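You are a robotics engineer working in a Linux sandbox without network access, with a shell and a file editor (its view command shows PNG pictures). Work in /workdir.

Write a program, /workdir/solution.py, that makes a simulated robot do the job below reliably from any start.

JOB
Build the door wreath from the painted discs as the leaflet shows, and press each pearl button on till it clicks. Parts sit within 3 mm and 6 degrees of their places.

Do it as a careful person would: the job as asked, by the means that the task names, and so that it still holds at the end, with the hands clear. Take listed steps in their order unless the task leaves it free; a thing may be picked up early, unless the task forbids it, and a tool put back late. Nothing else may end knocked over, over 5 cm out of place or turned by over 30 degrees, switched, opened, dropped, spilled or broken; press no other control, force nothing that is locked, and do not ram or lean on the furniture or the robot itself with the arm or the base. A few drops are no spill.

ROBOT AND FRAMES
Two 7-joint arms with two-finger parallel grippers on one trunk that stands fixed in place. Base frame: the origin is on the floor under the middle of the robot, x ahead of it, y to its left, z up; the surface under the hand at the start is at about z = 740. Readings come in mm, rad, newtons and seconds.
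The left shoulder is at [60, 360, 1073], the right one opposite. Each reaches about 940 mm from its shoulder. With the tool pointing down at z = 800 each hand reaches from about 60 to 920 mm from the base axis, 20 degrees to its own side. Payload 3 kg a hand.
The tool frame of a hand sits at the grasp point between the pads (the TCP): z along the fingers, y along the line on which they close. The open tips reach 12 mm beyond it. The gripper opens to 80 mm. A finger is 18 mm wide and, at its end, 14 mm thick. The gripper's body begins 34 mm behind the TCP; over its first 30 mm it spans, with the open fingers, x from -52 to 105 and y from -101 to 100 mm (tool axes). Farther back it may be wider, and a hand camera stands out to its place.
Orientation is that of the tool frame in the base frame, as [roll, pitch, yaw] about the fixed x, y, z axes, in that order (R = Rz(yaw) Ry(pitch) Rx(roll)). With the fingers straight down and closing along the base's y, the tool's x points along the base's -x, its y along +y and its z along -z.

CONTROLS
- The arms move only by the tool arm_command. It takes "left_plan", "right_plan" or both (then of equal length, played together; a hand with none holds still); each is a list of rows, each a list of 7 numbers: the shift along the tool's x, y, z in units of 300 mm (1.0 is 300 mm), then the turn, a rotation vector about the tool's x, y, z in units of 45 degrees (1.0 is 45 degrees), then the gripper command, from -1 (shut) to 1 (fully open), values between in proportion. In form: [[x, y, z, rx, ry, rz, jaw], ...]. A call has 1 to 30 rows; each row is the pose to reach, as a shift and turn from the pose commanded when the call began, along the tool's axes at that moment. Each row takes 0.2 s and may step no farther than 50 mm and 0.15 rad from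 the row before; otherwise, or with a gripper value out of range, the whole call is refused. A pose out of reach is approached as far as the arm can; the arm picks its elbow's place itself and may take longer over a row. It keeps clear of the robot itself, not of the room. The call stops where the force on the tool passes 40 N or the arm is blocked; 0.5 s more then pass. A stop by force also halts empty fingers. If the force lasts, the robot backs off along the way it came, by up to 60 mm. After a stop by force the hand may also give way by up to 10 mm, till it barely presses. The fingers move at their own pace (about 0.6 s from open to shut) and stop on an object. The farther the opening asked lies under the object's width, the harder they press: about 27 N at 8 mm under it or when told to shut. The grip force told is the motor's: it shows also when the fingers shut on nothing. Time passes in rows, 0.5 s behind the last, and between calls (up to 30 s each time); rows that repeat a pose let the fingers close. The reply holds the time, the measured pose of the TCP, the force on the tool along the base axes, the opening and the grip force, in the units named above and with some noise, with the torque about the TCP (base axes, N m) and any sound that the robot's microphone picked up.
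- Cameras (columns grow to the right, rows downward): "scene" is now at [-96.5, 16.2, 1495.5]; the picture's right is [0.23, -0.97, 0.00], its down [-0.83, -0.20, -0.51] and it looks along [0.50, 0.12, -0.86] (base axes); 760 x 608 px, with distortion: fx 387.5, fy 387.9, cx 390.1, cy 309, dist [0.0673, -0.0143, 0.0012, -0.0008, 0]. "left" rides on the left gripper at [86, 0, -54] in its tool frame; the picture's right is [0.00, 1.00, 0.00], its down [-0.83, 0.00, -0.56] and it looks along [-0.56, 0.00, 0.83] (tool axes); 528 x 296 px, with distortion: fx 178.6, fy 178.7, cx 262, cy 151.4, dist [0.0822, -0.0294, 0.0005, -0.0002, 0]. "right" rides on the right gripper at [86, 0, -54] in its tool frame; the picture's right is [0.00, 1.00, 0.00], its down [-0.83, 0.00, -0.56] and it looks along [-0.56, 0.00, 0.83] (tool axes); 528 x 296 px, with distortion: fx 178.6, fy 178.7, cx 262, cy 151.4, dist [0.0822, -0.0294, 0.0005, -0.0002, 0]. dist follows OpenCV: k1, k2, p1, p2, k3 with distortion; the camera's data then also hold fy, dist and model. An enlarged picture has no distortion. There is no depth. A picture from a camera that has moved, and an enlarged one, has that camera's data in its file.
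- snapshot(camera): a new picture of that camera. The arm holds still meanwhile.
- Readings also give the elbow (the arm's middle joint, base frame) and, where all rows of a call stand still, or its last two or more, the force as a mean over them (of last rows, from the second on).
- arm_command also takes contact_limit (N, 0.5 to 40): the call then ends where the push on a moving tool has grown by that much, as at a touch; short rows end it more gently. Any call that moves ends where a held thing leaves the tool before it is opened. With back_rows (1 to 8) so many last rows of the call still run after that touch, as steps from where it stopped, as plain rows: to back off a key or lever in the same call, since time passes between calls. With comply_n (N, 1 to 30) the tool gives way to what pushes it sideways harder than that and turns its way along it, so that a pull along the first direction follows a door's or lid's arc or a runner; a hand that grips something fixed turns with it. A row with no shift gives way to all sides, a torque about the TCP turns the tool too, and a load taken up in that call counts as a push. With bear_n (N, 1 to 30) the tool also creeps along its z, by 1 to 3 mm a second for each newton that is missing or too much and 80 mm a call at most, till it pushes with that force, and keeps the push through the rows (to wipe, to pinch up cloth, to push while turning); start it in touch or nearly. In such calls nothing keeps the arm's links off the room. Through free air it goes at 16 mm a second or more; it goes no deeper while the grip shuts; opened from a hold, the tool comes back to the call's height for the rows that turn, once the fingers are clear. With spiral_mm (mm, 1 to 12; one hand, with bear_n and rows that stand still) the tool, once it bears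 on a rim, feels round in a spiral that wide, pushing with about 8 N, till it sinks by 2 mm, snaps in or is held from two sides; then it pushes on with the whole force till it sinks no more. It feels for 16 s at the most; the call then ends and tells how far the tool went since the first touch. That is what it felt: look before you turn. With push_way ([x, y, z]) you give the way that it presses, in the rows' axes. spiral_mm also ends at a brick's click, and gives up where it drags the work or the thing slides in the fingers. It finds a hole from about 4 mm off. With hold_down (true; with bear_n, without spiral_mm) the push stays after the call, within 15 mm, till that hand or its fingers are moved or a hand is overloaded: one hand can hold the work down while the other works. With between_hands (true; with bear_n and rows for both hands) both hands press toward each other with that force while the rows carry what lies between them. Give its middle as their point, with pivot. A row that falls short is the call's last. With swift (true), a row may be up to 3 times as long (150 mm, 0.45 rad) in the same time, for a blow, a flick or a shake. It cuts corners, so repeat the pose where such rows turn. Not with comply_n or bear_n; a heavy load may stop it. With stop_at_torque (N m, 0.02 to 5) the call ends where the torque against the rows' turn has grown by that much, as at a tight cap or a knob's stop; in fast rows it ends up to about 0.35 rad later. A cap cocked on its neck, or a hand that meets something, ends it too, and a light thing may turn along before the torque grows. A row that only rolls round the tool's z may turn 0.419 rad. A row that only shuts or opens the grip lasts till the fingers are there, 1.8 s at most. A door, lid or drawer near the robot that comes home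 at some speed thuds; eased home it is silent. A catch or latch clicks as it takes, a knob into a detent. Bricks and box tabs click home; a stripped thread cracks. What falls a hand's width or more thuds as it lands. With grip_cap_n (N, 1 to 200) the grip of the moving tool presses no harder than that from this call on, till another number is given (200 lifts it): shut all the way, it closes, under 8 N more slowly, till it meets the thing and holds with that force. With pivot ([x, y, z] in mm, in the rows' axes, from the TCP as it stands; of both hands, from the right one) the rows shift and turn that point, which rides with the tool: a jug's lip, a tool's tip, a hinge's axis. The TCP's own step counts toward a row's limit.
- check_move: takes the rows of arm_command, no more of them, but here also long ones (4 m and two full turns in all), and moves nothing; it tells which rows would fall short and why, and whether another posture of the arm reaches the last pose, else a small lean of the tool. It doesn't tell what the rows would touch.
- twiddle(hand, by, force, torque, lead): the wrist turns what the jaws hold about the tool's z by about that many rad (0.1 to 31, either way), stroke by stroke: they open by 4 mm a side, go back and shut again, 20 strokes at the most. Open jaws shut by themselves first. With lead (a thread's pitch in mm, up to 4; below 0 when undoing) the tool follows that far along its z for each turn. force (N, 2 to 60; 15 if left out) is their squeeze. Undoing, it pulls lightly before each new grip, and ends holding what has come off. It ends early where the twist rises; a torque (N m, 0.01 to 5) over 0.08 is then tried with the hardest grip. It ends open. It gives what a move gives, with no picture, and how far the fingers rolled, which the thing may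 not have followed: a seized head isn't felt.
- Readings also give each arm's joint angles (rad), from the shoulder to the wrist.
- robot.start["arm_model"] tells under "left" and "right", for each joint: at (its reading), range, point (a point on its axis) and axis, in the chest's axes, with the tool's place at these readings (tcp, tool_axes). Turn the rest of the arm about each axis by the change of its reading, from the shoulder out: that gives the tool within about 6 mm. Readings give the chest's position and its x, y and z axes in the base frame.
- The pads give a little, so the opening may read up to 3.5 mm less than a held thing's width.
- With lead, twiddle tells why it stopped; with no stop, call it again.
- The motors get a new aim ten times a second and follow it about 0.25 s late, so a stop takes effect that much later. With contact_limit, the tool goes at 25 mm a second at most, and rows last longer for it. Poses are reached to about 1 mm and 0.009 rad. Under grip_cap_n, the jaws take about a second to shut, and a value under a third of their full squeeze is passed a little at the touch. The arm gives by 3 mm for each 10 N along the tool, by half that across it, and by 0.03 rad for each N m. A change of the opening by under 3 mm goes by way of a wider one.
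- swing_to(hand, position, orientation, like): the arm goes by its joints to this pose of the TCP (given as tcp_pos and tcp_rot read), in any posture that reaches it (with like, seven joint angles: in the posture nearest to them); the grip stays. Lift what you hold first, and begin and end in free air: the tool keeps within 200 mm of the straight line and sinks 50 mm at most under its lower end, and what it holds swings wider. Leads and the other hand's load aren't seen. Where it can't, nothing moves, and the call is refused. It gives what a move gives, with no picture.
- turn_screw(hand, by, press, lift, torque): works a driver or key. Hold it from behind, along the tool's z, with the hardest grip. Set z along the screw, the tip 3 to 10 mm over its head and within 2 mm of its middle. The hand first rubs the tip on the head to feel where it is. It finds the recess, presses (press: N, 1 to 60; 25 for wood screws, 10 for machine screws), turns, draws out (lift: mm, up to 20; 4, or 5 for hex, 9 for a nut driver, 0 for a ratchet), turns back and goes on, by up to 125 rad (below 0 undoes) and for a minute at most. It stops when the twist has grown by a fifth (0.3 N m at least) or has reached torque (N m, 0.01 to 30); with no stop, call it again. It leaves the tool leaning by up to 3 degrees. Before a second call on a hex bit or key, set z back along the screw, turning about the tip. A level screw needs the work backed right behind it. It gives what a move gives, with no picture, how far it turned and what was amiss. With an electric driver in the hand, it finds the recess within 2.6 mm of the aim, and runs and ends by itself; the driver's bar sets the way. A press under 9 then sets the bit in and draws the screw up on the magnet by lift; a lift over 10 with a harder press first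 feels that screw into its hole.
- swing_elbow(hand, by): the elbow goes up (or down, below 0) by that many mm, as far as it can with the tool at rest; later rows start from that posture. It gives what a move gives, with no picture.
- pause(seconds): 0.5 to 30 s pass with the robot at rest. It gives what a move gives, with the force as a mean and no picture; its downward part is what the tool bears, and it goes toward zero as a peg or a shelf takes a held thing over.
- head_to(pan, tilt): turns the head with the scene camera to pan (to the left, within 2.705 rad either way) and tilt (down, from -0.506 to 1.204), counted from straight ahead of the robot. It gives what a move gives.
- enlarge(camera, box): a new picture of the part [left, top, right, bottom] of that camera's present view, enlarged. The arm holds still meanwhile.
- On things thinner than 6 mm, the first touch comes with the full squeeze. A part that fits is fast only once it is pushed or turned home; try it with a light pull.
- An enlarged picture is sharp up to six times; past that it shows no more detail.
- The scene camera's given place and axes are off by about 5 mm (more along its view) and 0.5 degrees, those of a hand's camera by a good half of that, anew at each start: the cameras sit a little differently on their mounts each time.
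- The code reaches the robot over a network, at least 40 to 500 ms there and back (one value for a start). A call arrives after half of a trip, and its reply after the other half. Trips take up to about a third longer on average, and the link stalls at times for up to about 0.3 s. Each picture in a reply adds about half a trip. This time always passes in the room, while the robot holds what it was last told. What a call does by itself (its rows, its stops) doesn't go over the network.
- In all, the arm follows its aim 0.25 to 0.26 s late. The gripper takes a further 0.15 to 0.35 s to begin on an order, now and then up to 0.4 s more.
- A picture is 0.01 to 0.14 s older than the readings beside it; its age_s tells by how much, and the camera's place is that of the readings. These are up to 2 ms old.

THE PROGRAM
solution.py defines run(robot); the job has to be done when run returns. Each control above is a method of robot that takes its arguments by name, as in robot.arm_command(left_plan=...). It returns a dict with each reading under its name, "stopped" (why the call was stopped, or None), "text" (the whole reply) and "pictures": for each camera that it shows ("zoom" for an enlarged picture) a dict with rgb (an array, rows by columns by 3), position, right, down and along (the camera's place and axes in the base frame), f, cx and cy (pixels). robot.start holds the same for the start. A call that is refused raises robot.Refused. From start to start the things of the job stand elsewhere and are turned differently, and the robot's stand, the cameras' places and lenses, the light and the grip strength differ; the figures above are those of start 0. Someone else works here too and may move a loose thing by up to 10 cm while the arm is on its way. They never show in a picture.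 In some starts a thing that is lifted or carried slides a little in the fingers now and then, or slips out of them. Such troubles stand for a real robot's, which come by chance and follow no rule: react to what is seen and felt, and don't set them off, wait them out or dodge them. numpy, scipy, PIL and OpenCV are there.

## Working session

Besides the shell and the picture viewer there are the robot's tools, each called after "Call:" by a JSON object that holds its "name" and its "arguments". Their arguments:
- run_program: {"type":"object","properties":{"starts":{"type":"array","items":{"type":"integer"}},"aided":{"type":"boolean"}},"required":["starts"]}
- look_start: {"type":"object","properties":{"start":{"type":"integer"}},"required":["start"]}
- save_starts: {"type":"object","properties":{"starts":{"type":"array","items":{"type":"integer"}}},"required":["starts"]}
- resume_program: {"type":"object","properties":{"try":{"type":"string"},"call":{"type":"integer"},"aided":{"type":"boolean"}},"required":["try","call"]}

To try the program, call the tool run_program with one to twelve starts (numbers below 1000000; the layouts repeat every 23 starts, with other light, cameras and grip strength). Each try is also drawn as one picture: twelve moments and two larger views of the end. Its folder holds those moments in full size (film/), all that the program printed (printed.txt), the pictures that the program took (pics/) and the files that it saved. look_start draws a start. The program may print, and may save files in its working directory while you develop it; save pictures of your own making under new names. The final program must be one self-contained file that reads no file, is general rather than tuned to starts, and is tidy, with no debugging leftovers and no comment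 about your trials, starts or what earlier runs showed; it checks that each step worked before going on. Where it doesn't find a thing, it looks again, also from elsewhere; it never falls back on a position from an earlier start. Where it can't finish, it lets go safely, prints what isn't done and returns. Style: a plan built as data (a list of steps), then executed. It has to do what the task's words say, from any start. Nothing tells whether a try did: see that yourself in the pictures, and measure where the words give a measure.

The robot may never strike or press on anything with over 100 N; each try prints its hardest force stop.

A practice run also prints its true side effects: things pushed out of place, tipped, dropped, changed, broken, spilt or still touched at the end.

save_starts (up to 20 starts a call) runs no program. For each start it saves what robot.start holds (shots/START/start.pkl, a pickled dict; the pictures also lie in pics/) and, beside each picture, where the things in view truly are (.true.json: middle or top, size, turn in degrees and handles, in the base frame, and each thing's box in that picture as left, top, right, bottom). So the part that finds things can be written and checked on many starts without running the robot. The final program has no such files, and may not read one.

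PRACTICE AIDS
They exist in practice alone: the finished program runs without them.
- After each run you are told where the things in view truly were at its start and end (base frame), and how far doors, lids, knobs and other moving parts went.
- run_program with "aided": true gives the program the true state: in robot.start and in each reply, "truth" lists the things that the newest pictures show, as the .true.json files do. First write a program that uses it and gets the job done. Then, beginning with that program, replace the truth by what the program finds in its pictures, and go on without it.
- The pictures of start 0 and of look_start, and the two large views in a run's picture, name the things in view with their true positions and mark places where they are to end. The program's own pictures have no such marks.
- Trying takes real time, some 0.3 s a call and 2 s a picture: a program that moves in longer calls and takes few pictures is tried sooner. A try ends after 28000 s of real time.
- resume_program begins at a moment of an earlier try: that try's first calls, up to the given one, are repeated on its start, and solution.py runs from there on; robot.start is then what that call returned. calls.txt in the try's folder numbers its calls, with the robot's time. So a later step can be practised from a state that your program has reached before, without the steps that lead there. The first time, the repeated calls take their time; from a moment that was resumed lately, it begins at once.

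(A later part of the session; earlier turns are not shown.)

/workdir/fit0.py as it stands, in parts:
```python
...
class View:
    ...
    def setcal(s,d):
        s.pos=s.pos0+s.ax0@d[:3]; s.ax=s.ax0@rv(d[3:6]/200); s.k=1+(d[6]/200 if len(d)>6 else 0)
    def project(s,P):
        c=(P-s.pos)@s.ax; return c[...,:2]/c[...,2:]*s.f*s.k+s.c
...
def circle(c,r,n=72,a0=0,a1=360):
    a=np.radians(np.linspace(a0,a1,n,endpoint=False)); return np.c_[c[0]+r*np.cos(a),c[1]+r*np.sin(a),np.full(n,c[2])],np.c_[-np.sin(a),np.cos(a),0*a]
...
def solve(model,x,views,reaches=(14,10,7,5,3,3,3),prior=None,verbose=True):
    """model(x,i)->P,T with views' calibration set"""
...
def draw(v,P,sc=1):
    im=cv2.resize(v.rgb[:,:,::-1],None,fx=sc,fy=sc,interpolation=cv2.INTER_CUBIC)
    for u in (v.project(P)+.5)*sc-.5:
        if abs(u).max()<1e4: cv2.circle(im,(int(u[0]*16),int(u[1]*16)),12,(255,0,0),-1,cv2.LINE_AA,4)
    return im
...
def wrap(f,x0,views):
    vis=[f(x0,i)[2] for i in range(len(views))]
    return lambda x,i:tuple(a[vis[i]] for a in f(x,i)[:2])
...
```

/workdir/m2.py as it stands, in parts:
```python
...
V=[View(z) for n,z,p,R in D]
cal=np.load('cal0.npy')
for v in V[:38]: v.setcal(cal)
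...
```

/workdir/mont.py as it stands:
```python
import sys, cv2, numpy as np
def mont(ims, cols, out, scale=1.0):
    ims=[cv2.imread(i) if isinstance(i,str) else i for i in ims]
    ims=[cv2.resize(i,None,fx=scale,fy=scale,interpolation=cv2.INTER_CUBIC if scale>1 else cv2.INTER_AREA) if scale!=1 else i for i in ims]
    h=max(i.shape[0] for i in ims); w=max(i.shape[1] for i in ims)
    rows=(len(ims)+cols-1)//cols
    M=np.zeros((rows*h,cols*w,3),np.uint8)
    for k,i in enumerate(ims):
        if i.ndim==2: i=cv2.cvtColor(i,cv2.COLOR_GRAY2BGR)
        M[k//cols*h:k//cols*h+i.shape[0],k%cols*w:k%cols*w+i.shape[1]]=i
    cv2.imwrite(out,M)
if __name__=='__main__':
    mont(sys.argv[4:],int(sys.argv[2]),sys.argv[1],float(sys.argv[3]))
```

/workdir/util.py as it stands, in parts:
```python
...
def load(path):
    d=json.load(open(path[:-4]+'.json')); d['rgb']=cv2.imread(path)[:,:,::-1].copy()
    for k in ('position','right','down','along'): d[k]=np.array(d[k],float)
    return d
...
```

View /workdir/v/a.png

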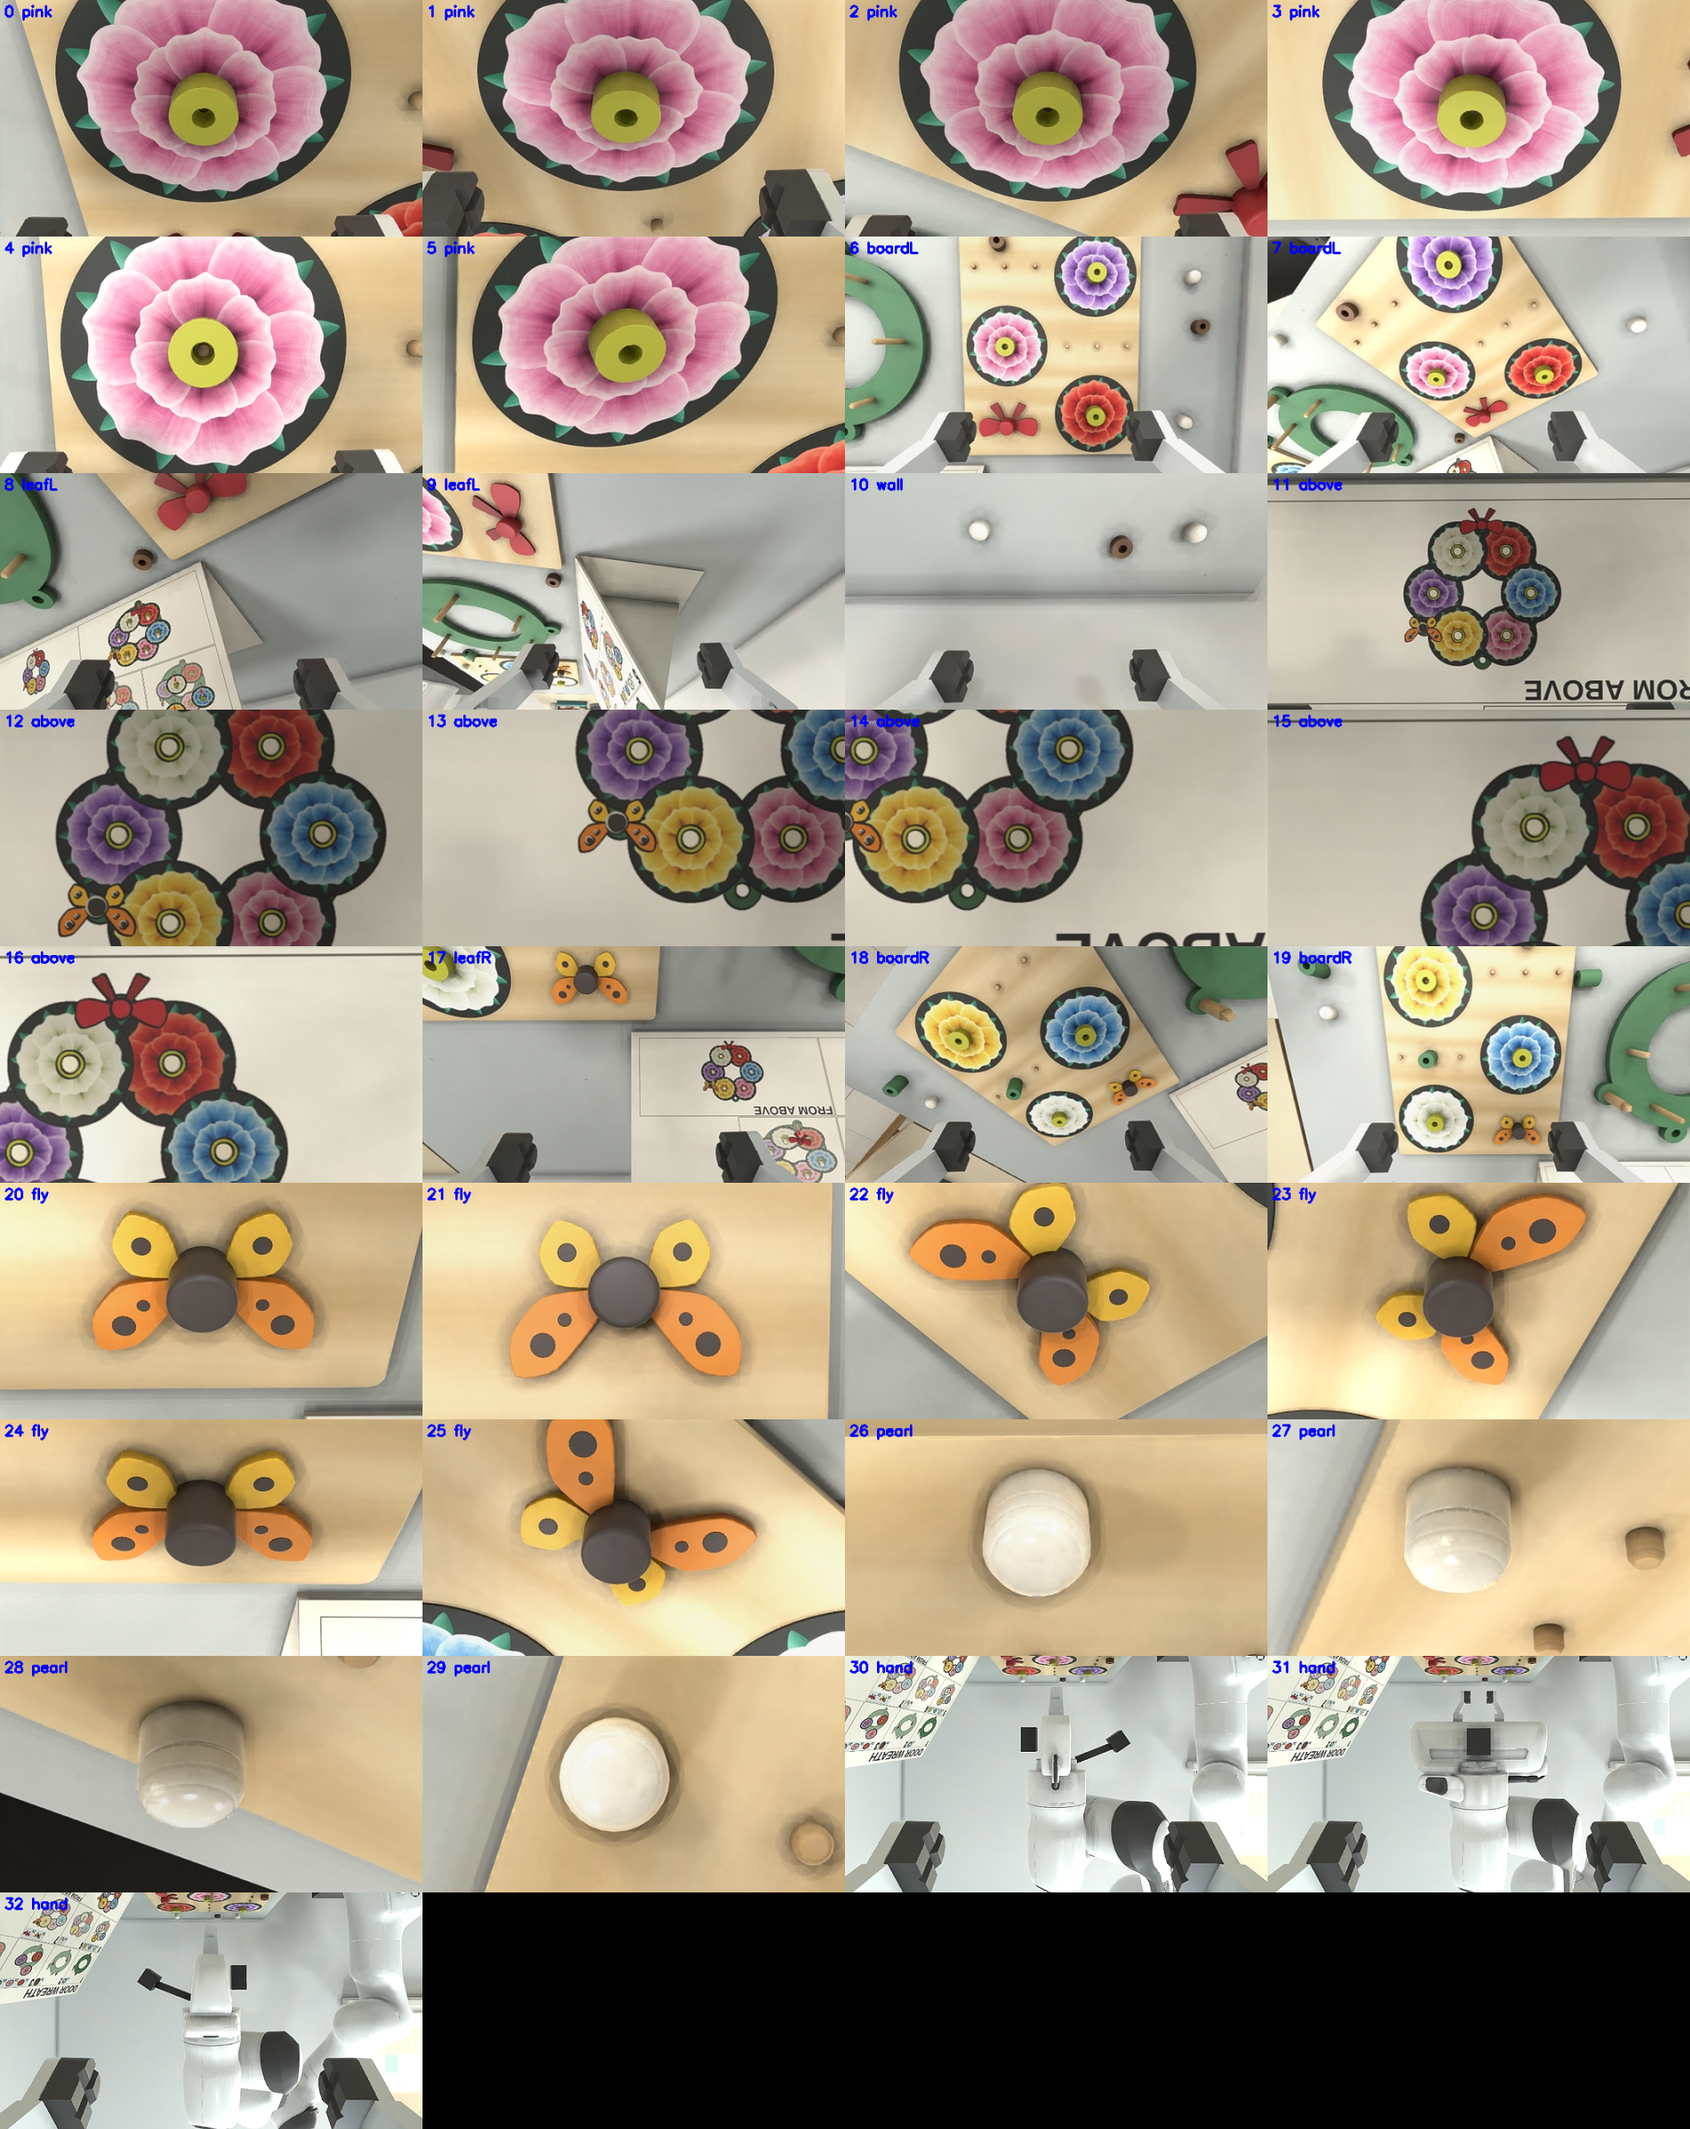

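```bash
cd /workdir && cat > m3.py <<'EOF'
from fit0 import *
from mont import mont
D=pickle.load(open('views2.pkl','rb'))
V=[View(z) for n,z,p,R in D]
cal=np.load('cal0.npy')
vs=V[:6]
def model(x,i):
    vs[i].setcal(x[:7]); c=x[7:10]
    parts=[circle(c,13.4),circle(c,4.54,36),circle(c-[0,0,12.8],60,200)]
    return np.vstack([p[0] for p in parts]),np.vstack([p[1] for p in parts])
pr=np.full(10,1e-3); pr[6]=1e6
x=solve(model,[*cal,456,440,763],vs,reaches=(20,14,10,7,5,3,3,2,2),prior=pr); print(x)
for v in V[:30]: v.setcal(x[:7])
np.save('cal2.npy',x[:7])
def ortho(v,z,x0,x1,y0,y1,s):
    X,Y=np.meshgrid(np.arange(x1,x0,-1/s),np.arange(y1,y0,-1/s),indexing='ij')
    uv=v.project(np.stack([X,Y,np.full_like(X,z)],-1)).astype(np.float32)
    im=cv2.remap(v.rgb[:,:,::-1].copy(),uv[...,0],uv[...,1],cv2.INTER_CUBIC)
    return im
def grid(im,x0,x1,y0,y1,s,st):
    for x in range(int(np.ceil(x0/st))*st,int(x1),st):
        r=int(round((x1-x)*s)); cv2.line(im,(0,r),(12,r),(255,0,0),1); cv2.putText(im,str(x),(14,r+4),0,.35,(255,0,0),1)
        for y in range(int(np.ceil(y0/st))*st,int(y1),st): im[min(r,len(im)-1),min(int(round((y1-y)*s)),im.shape[1]-1)]=(255,0,0)
    for y in range(int(np.ceil(y0/st))*st,int(y1),st):
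        c=int(round((y1-y)*s)); cv2.line(im,(c,0),(c,12),(255,0,0),1); cv2.putText(im,str(y),(c-12,24),0,.35,(255,0,0),1)
    return im
if __name__=='__main__':
    a=grid(ortho(V[6],749.2,260,660,340,700,2.2),260,660,340,700,2.2,20)
    b=grid(ortho(V[19],749.2,260,660,-320,40,2.2),260,660,-320,40,2.2,20)
    mont([a,b],2,'v/a.png')
EOF
python3 m3.py
```

```text
rms 0.21764636587513866 n 854.1511456676076 1848 sd [0.03 0.05 0.06 0.05 0.03 0.07 0.   0.01 0.01 0.07]
[  3.69   1.34  -3.66   0.34  -0.17   0.28  -0.   456.19 439.55 763.45]
```

View /workdir/v/a.png

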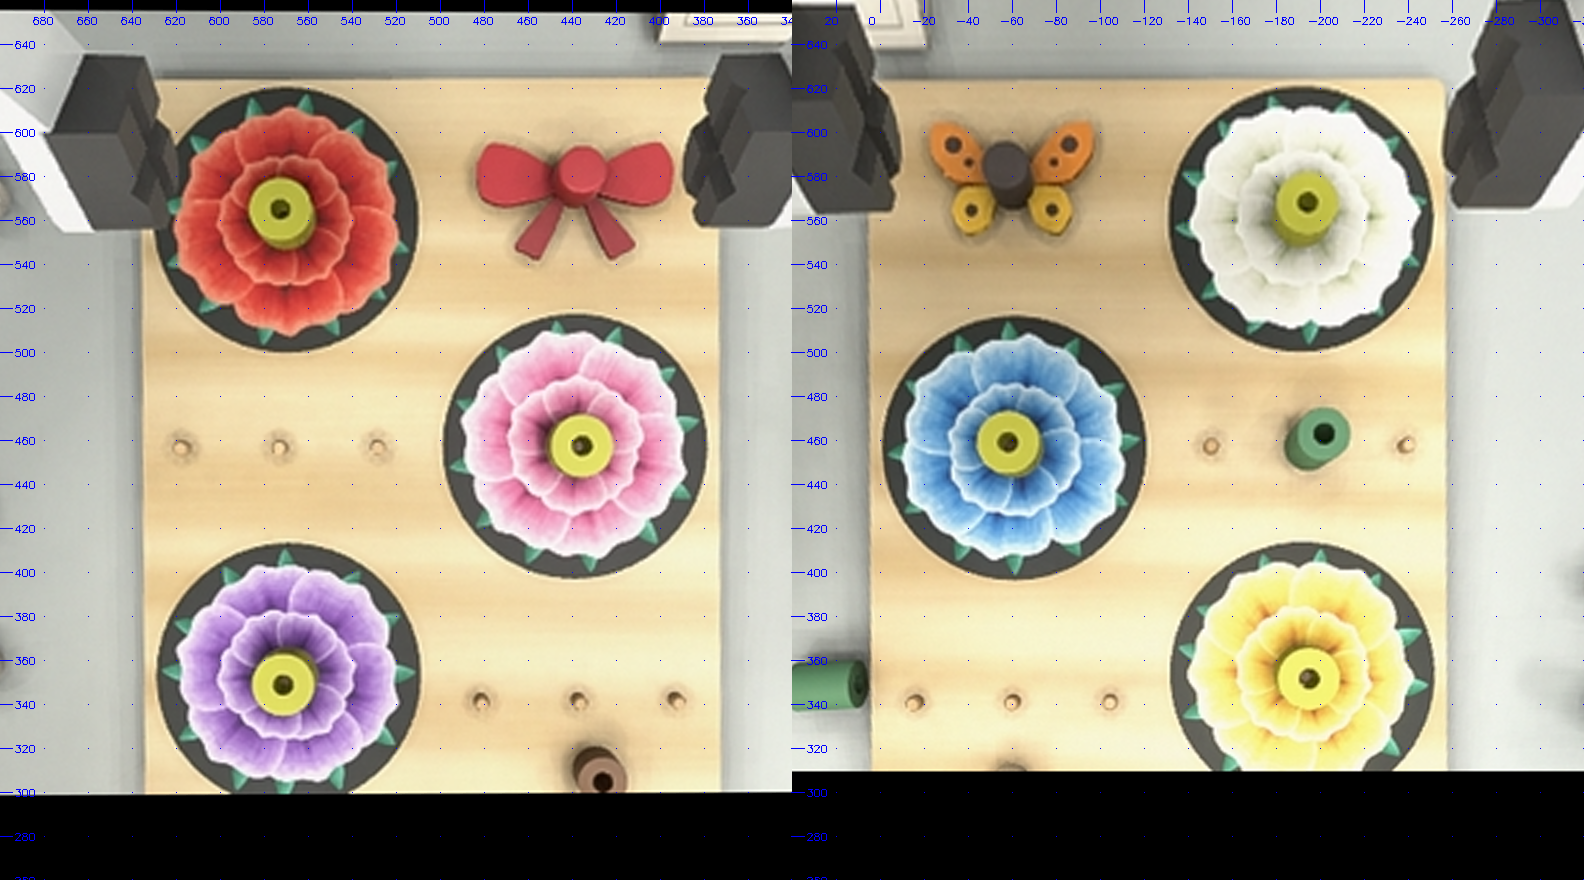

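```bash
cd /workdir && cat > m4.py <<'EOF'
from m3 import *
D0=pickle.load(open('views0.pkl','rb')); V0=[View(z) for n,z,p,R in D0]
for v in V0[:38]: v.setcal(np.load('cal0.npy'))
print([(k,D0[k][0],V0[k].ax[:,2]) for k in range(10,15)])
a=grid(ortho(V[21],752,540,615,-105,-15,9),540,615,-105,-15,9,5)
b=grid(ortho(V0[11],752,535,610,390,490,9),535,610,390,490,9,5)
c=grid(ortho(V[20],752,540,615,-105,-15,9),540,615,-105,-15,9,5)
d=grid(ortho(V0[10],752,535,610,390,490,9),535,610,390,490,9,5)
mont([a,b,c,d],2,'v/a.png')
a=grid(ortho(V[7],749.2,260,660,340,700,2),260,660,340,700,2,20)
b=grid(ortho(V[18],749.2,260,660,-320,40,2),260,660,-320,40,2,20)
c=grid(ortho(V[9],740,560,900,250,560,2),560,900,250,560,2,20)
d=grid(ortho(V[10],740,250,700,660,860,2),250,700,660,860,2,20)
e=grid(ortho(V[17],740,560,900,-200,160,2),560,900,-200,160,2,20)
mont([a,b,c,d,e],3,'v/b.png',0.9)
EOF
python3 m4.py
```

```text
rms 0.21764636587513866 n 854.1511456676076 1848 sd [0.03 0.05 0.06 0.05 0.03 0.07 0.   0.01 0.01 0.07]
[  3.69   1.34  -3.66   0.34  -0.17   0.28  -0.   456.19 439.55 763.45]
[(10, 'bow', array([ 0.55, -0.  , -0.83])), (11, 'bow', array([ 0.  , -0.01, -1.  ])), (12, 'bow', array([ 0.19,  0.52, -0.83])), (13, 'bow', array([ 0.18, -0.52, -0.83])), (14, 'bow', array([ 0.81, -0.01, -0.59]))]
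```

View /workdir/v/a.png

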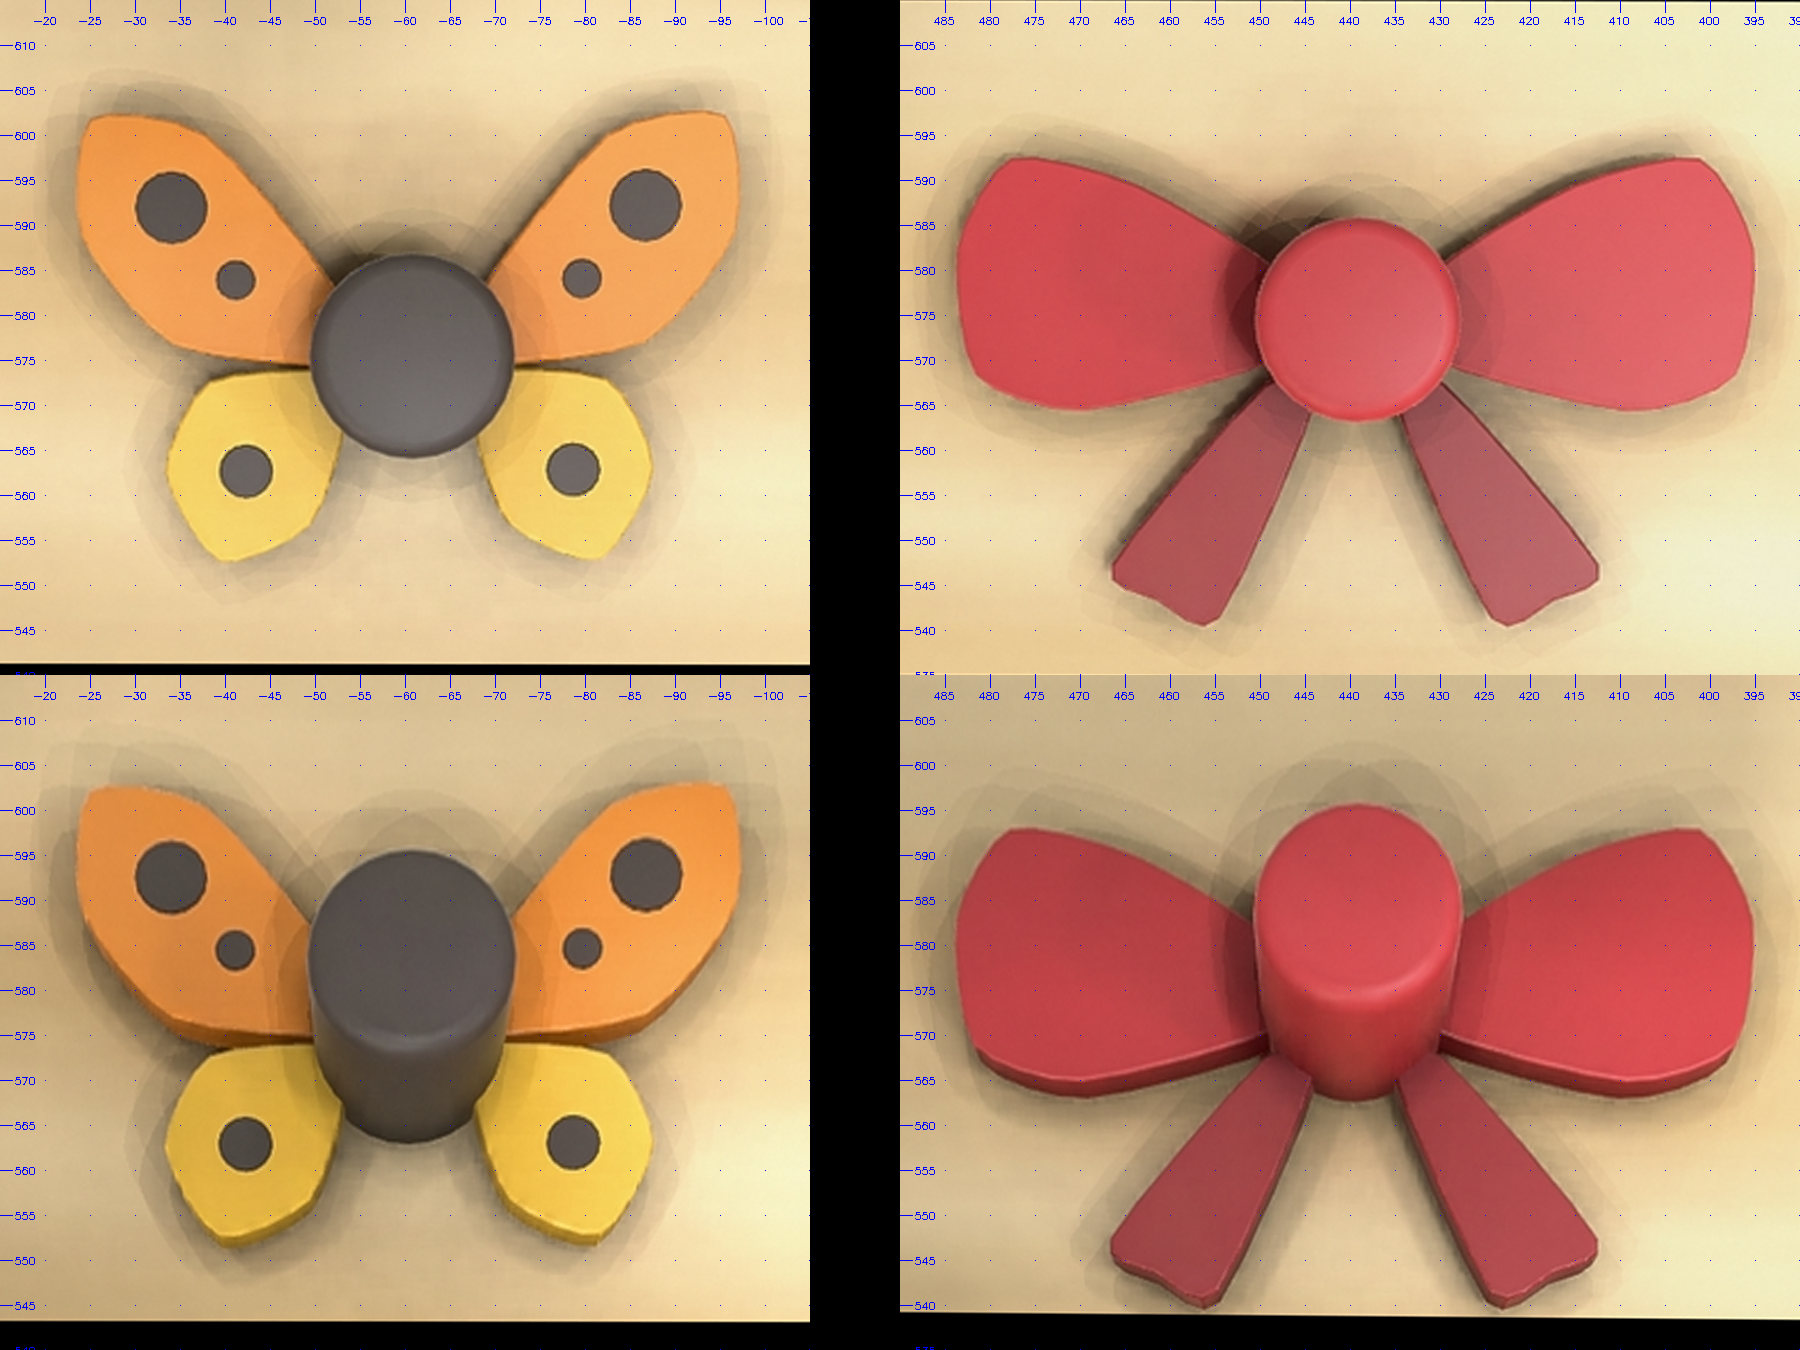

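View /workdir/v/b.png

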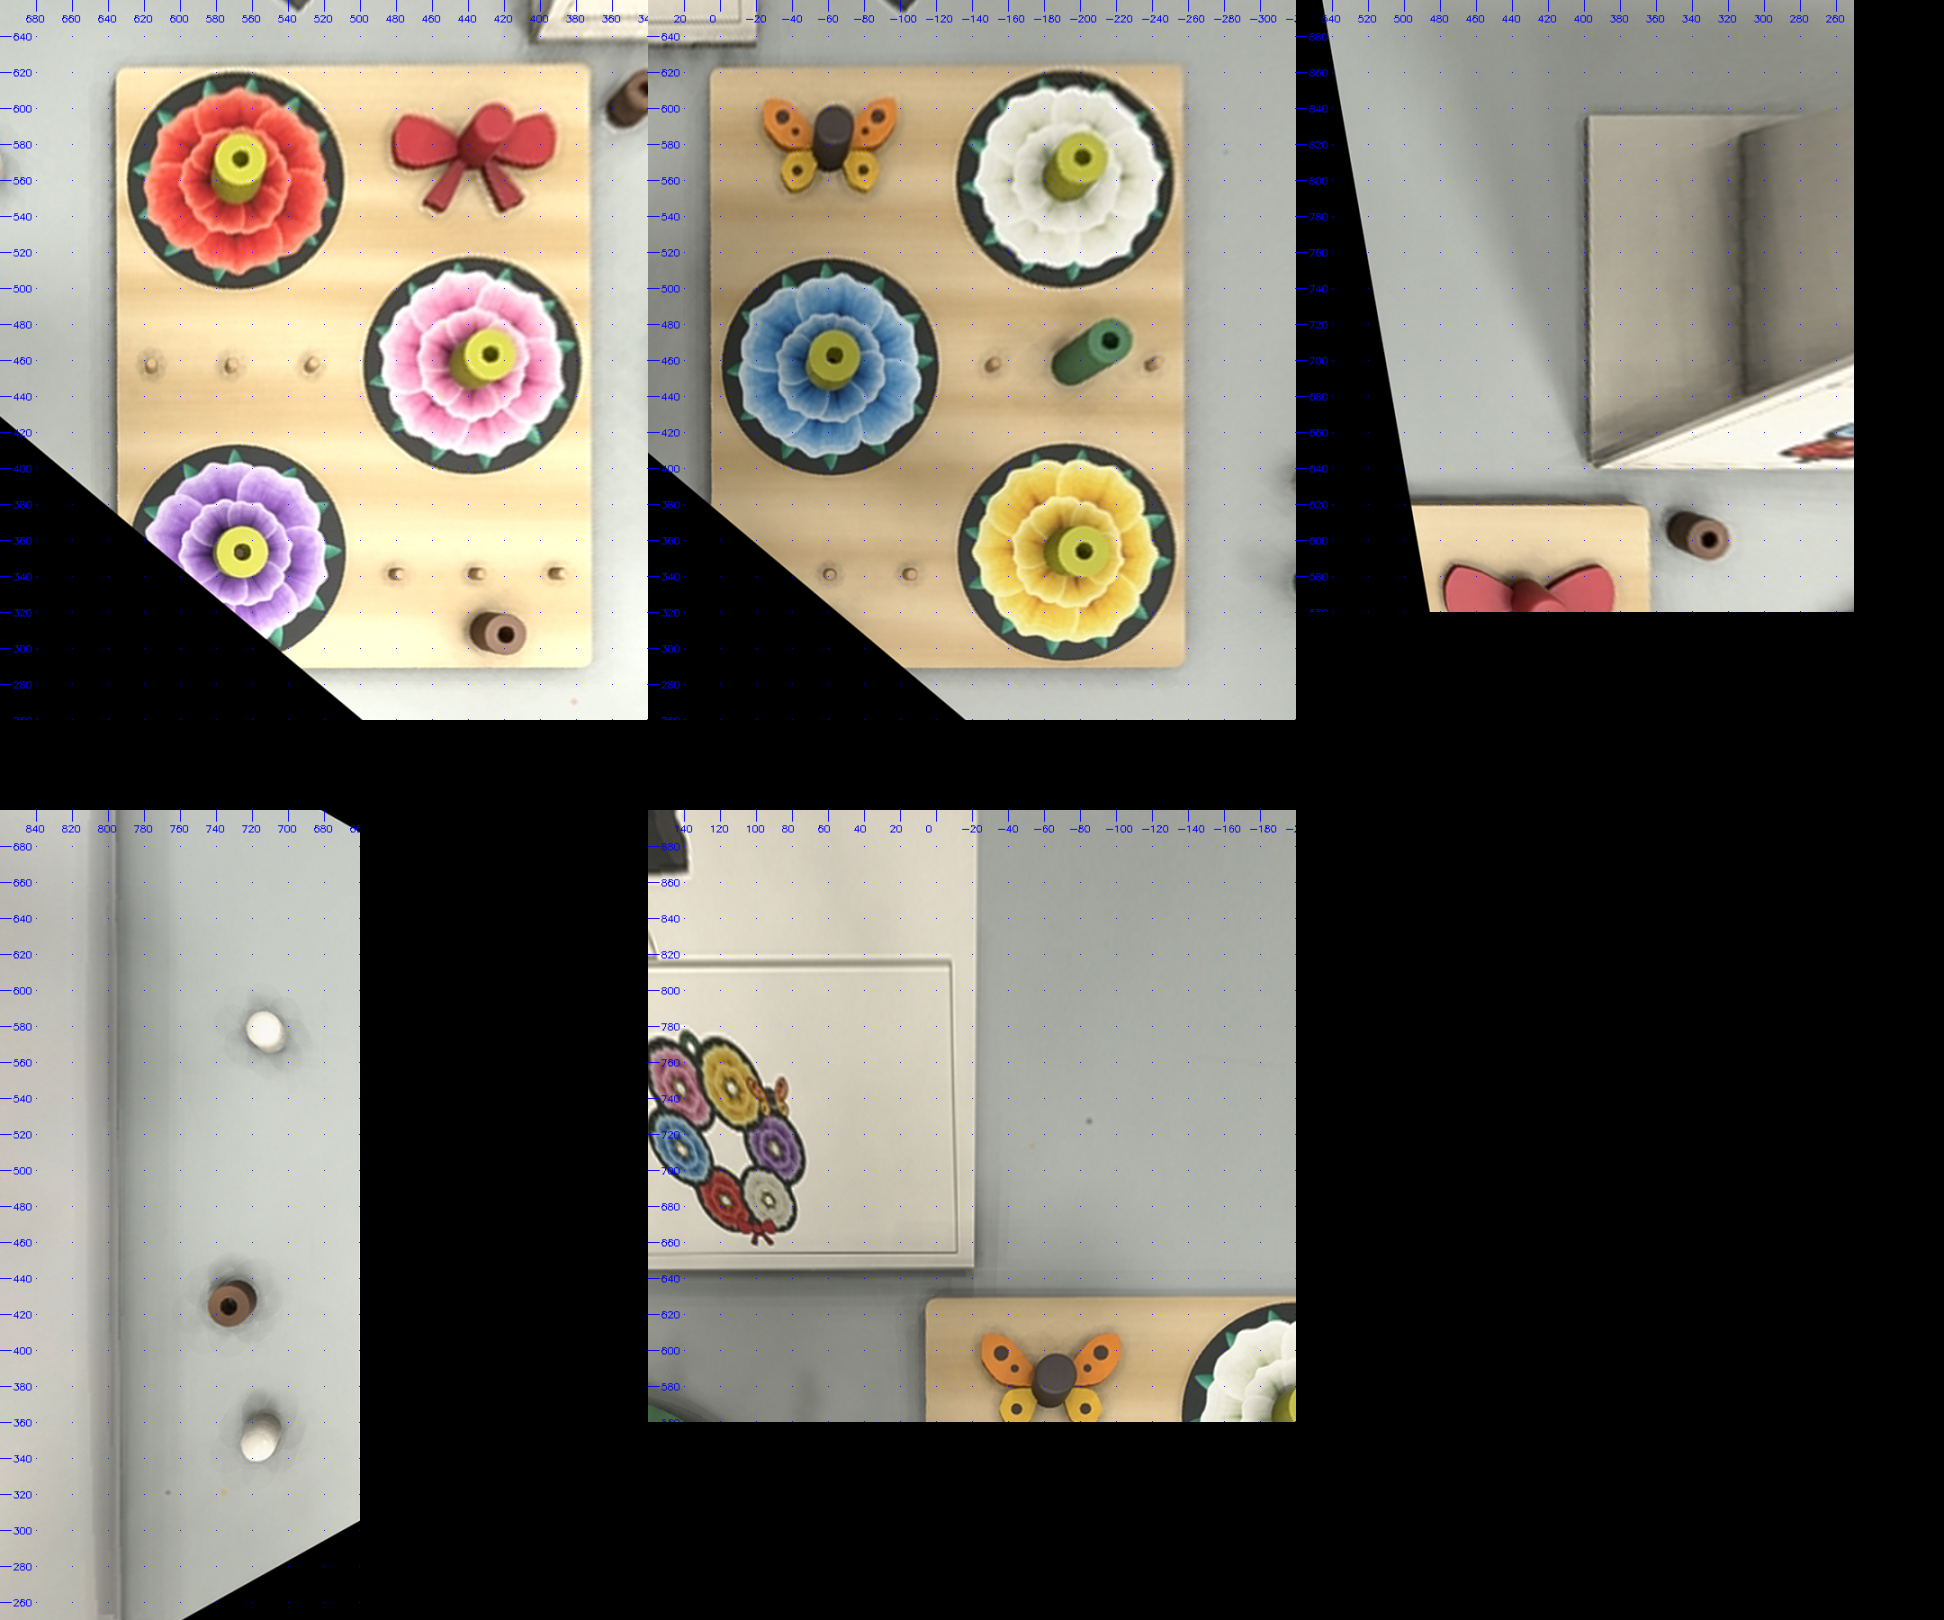

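```bash
cd /workdir && cat > m5.py <<'EOF'
from m3 import *
D0=pickle.load(open('views0.pkl','rb')); V0=[View(z) for n,z,p,R in D0]
for v in V0[:38]: v.setcal(np.load('cal0.npy'))
out=[]
def go(name,vs,f,x0,reaches=(10,7,5,3,3,2),sc=1,prior=None):
    x=np.array(x0,float)
    x=solve(wrap(f,x,vs),x,vs,reaches,verbose=False,prior=prior); m=wrap(f,x,vs); x=solve(m,x,vs,(2,2),prior=prior,verbose=False); print(name,x)
    out.extend(draw(v,m(x,i)[0],sc) for i,v in enumerate(vs)); return x
def knob(c,r,top,eye): return rev(np.array([c[0],c[1],0]),[(0,754),(r,754),(r,top-1.5),(r-.45,top-.45),(r-1.5,top),(0,top)],eye)
vs=V[20:26]
k=go('flyknob',vs,lambda x,i:knob(x,x[2],x[3],vs[i].pos),[574.3,-60.5,10.4,767]); out.clear()
def spots(x,i):
    c=np.r_[k[:2],0]
    return cat(*[circle(c+[x[4*j],s*x[4*j+1]+x[12]*x[4*j],x[4*j+2]]+[-x[12]*s*x[4*j+1],0,0],x[4*j+3],24) for j in range(3) for s in(1,-1)])
go('spots',vs,spots,[17.6,26.3,752.7,4,9.6,19.2,752.7,2.2,-11.6,18.2,752.2,3,0]); out.clear()
def poly(x,c,z,n=5):
    P=np.reshape(x,(-1,2)); return [seg([c[0]+a[0],c[1]+s*a[1],z],[c[0]+b[0],c[1]+s*b[1],z],n) for s in(1,-1) for a,b in zip(P[:-1],P[1:])]
up=[10,9.3, 17,15.2, 25.7,23.2, 28,30, 27.6,35.2, 21,36.8, 14,35.8, 2.8,26, .8,19, .3,12]
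lo=[-.7,12, -1.5,22, -10.7,26.9, -21.5,20.5, -17.8,10.3, -9,7.6]
vs=[V[20],V[21]]
x=go('fly',vs[1:],lambda x,i:cat(*poly(x[:20],k,752.6),*poly(x[20:],k,752.2)),up+lo,reaches=(4,3,2),prior=np.full(32,.5),sc=2)
vs=V0[10:15]
o=out[:];kb=go('bowknob',vs,lambda x,i:knob(x,x[2],x[3],vs[i].pos),[574.3,439.6,10.4,767]); out[:]=o
up=[7.2,11.2, 15.2,25, 17.6,32, 18.4,38, 14,42, 7.5,44.2, 0,44, -5.7,42.3, -9,36, -9.8,29, -5.2,12]
lo=[-8.2,10.2, -27,26.8, -29,26.8, -30.8,21.6, -33.7,17, -32.5,15.2, -11.2,5.5]
x=go('bow',vs[1:2],lambda x,i:cat(*poly(x[:22],kb,752.7),*poly(x[22:],kb,751.7)),up+lo,reaches=(4,3,2),prior=np.full(36,.5),sc=2)
mont(out,2,'v/a.png'); out.clear()
vs=V[26:30]
def f(x,i): return rev(np.array([x[0],x[1],0]),[(0,x[2]),(x[3],x[2]),(x[3],x[2]+x[4]),(x[5],x[2]+11.5),(x[6],x[2]+13.8),(4,x[2]+x[7]),(0,x[2]+x[7]+.5)],vs[i].pos)
go('pearl',vs,f,[304,-58,749.2,9,8.5,8.3,6.6,15.3],reaches=(14,10,7,5,3,3),sc=2,prior=np.array([0,0,0,0,1,1,1,1])+1e-3)
mont(out,2,'v/b.png')
EOF
python3 m5.py; python3 - <<'EOF'
import pickle,numpy as np
np.set_printoptions(precision=3,suppress=True,linewidth=200)
s=pickle.load(open('/workdir/shots/0/start.pkl','rb'))
print(s.keys())
import pprint; pprint.pprint(s['arm_model']['left'],width=200)
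print(s['arm_model'].keys())
EOF
```

```text
rms 0.21764636587513866 n 854.1511456676076 1848 sd [0.03 0.05 0.06 0.05 0.03 0.07 0.   0.01 0.01 0.07]
[  3.69   1.34  -3.66   0.34  -0.17   0.28  -0.   456.19 439.55 763.45]
flyknob [574.28 -60.33  10.43 767.14]
spots [ 16.87  26.03 753.83   3.98   8.9   19.02 753.93   2.2  -12.15  18.02 753.56   2.99   0.  ]
fly [ 10.16   9.08  17.34  14.58  26.22  23.18  27.78  29.92  27.73  35.67  21.11  36.86  14.07  36.05   2.66  26.88   0.94  19.11   0.33  12.    -0.3   12.03  -1.22  22.33 -11.63  27.3  -21.69  20.59
 -18.11  10.8   -8.96   7.71]
bowknob [574.22 439.58  10.53 766.72]
bow [  7.76  10.89  15.1   24.5   17.97  32.26  18.32  38.31  14.16  41.86   7.77  44.07   0.07  44.03  -5.92  42.33  -9.07  36.32  -9.94  28.97  -5.66  11.88  -7.79  10.68 -26.34  27.06 -29.22  27.
 -31.13  21.88 -34.06  17.33 -32.55  14.39 -11.14   5.65]
pearl [304.38 -58.37 749.87   8.94  12.41   9.     7.9   16.2 ]
dict_keys(['stopped', 'text', 'clock', 'left_tcp_pos', 'left_tcp_rot', 'left_wrist_force', 'left_torque', 'left_gripper_width', 'left_gripper_force', 'left_joint angles', 'left_elbow', 'right_tcp_pos', 'right_tcp_rot', 'right_wrist_force', 'right_torque', 'right_gripper_width', 'right_gripper_force', 'right_joint angles', 'right_elbow', 'chest position', 'chest axes', 'head pan, tilt', 'pictures', 'arm_model'])
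{'at': [0.15045, 0.22811, 0.08604, 1.87169, -0.02251, 1.04283, 0.24557],
 'axis': [[0.0, 0.0, -1.0], [0.1499, 0.9887, 0.0], [-0.2236, 0.0339, -0.9741], [0.2321, 0.9725, -0.0194], [-0.8378, 0.2101, 0.5039], [0.2432, 0.97, 0.0], [0.0, 0.0, 1.0]],
 'point': [[60.0, 360.0, 0.0], [60.0, 360.0, 0.0], [130.6, 349.3, 307.8], [208.7, 330.3, 289.2], [571.2, 241.3, 167.0], [571.2, 241.3, 167.0], [656.6, 219.9, 60.0]],
 'range': [[-2.86234, 2.86234], [-1.72788, 1.72788], [-2.86234, 2.86234], [0.10472, 3.03687], [-2.86234, 2.86234], [-0.57596, 3.12414], [-3.64774, 2.07694]],
 'slides': [False, False, False, False, False, False, False],
 'tcp': [656.6, 219.9, -40.0],
 'tool_axes': [[-1.0, 0.0, 0.0], [0.0, 1.0, 0.0], [0.0, 0.0, -1.0]]}
dict_keys(['left', 'right'])
```

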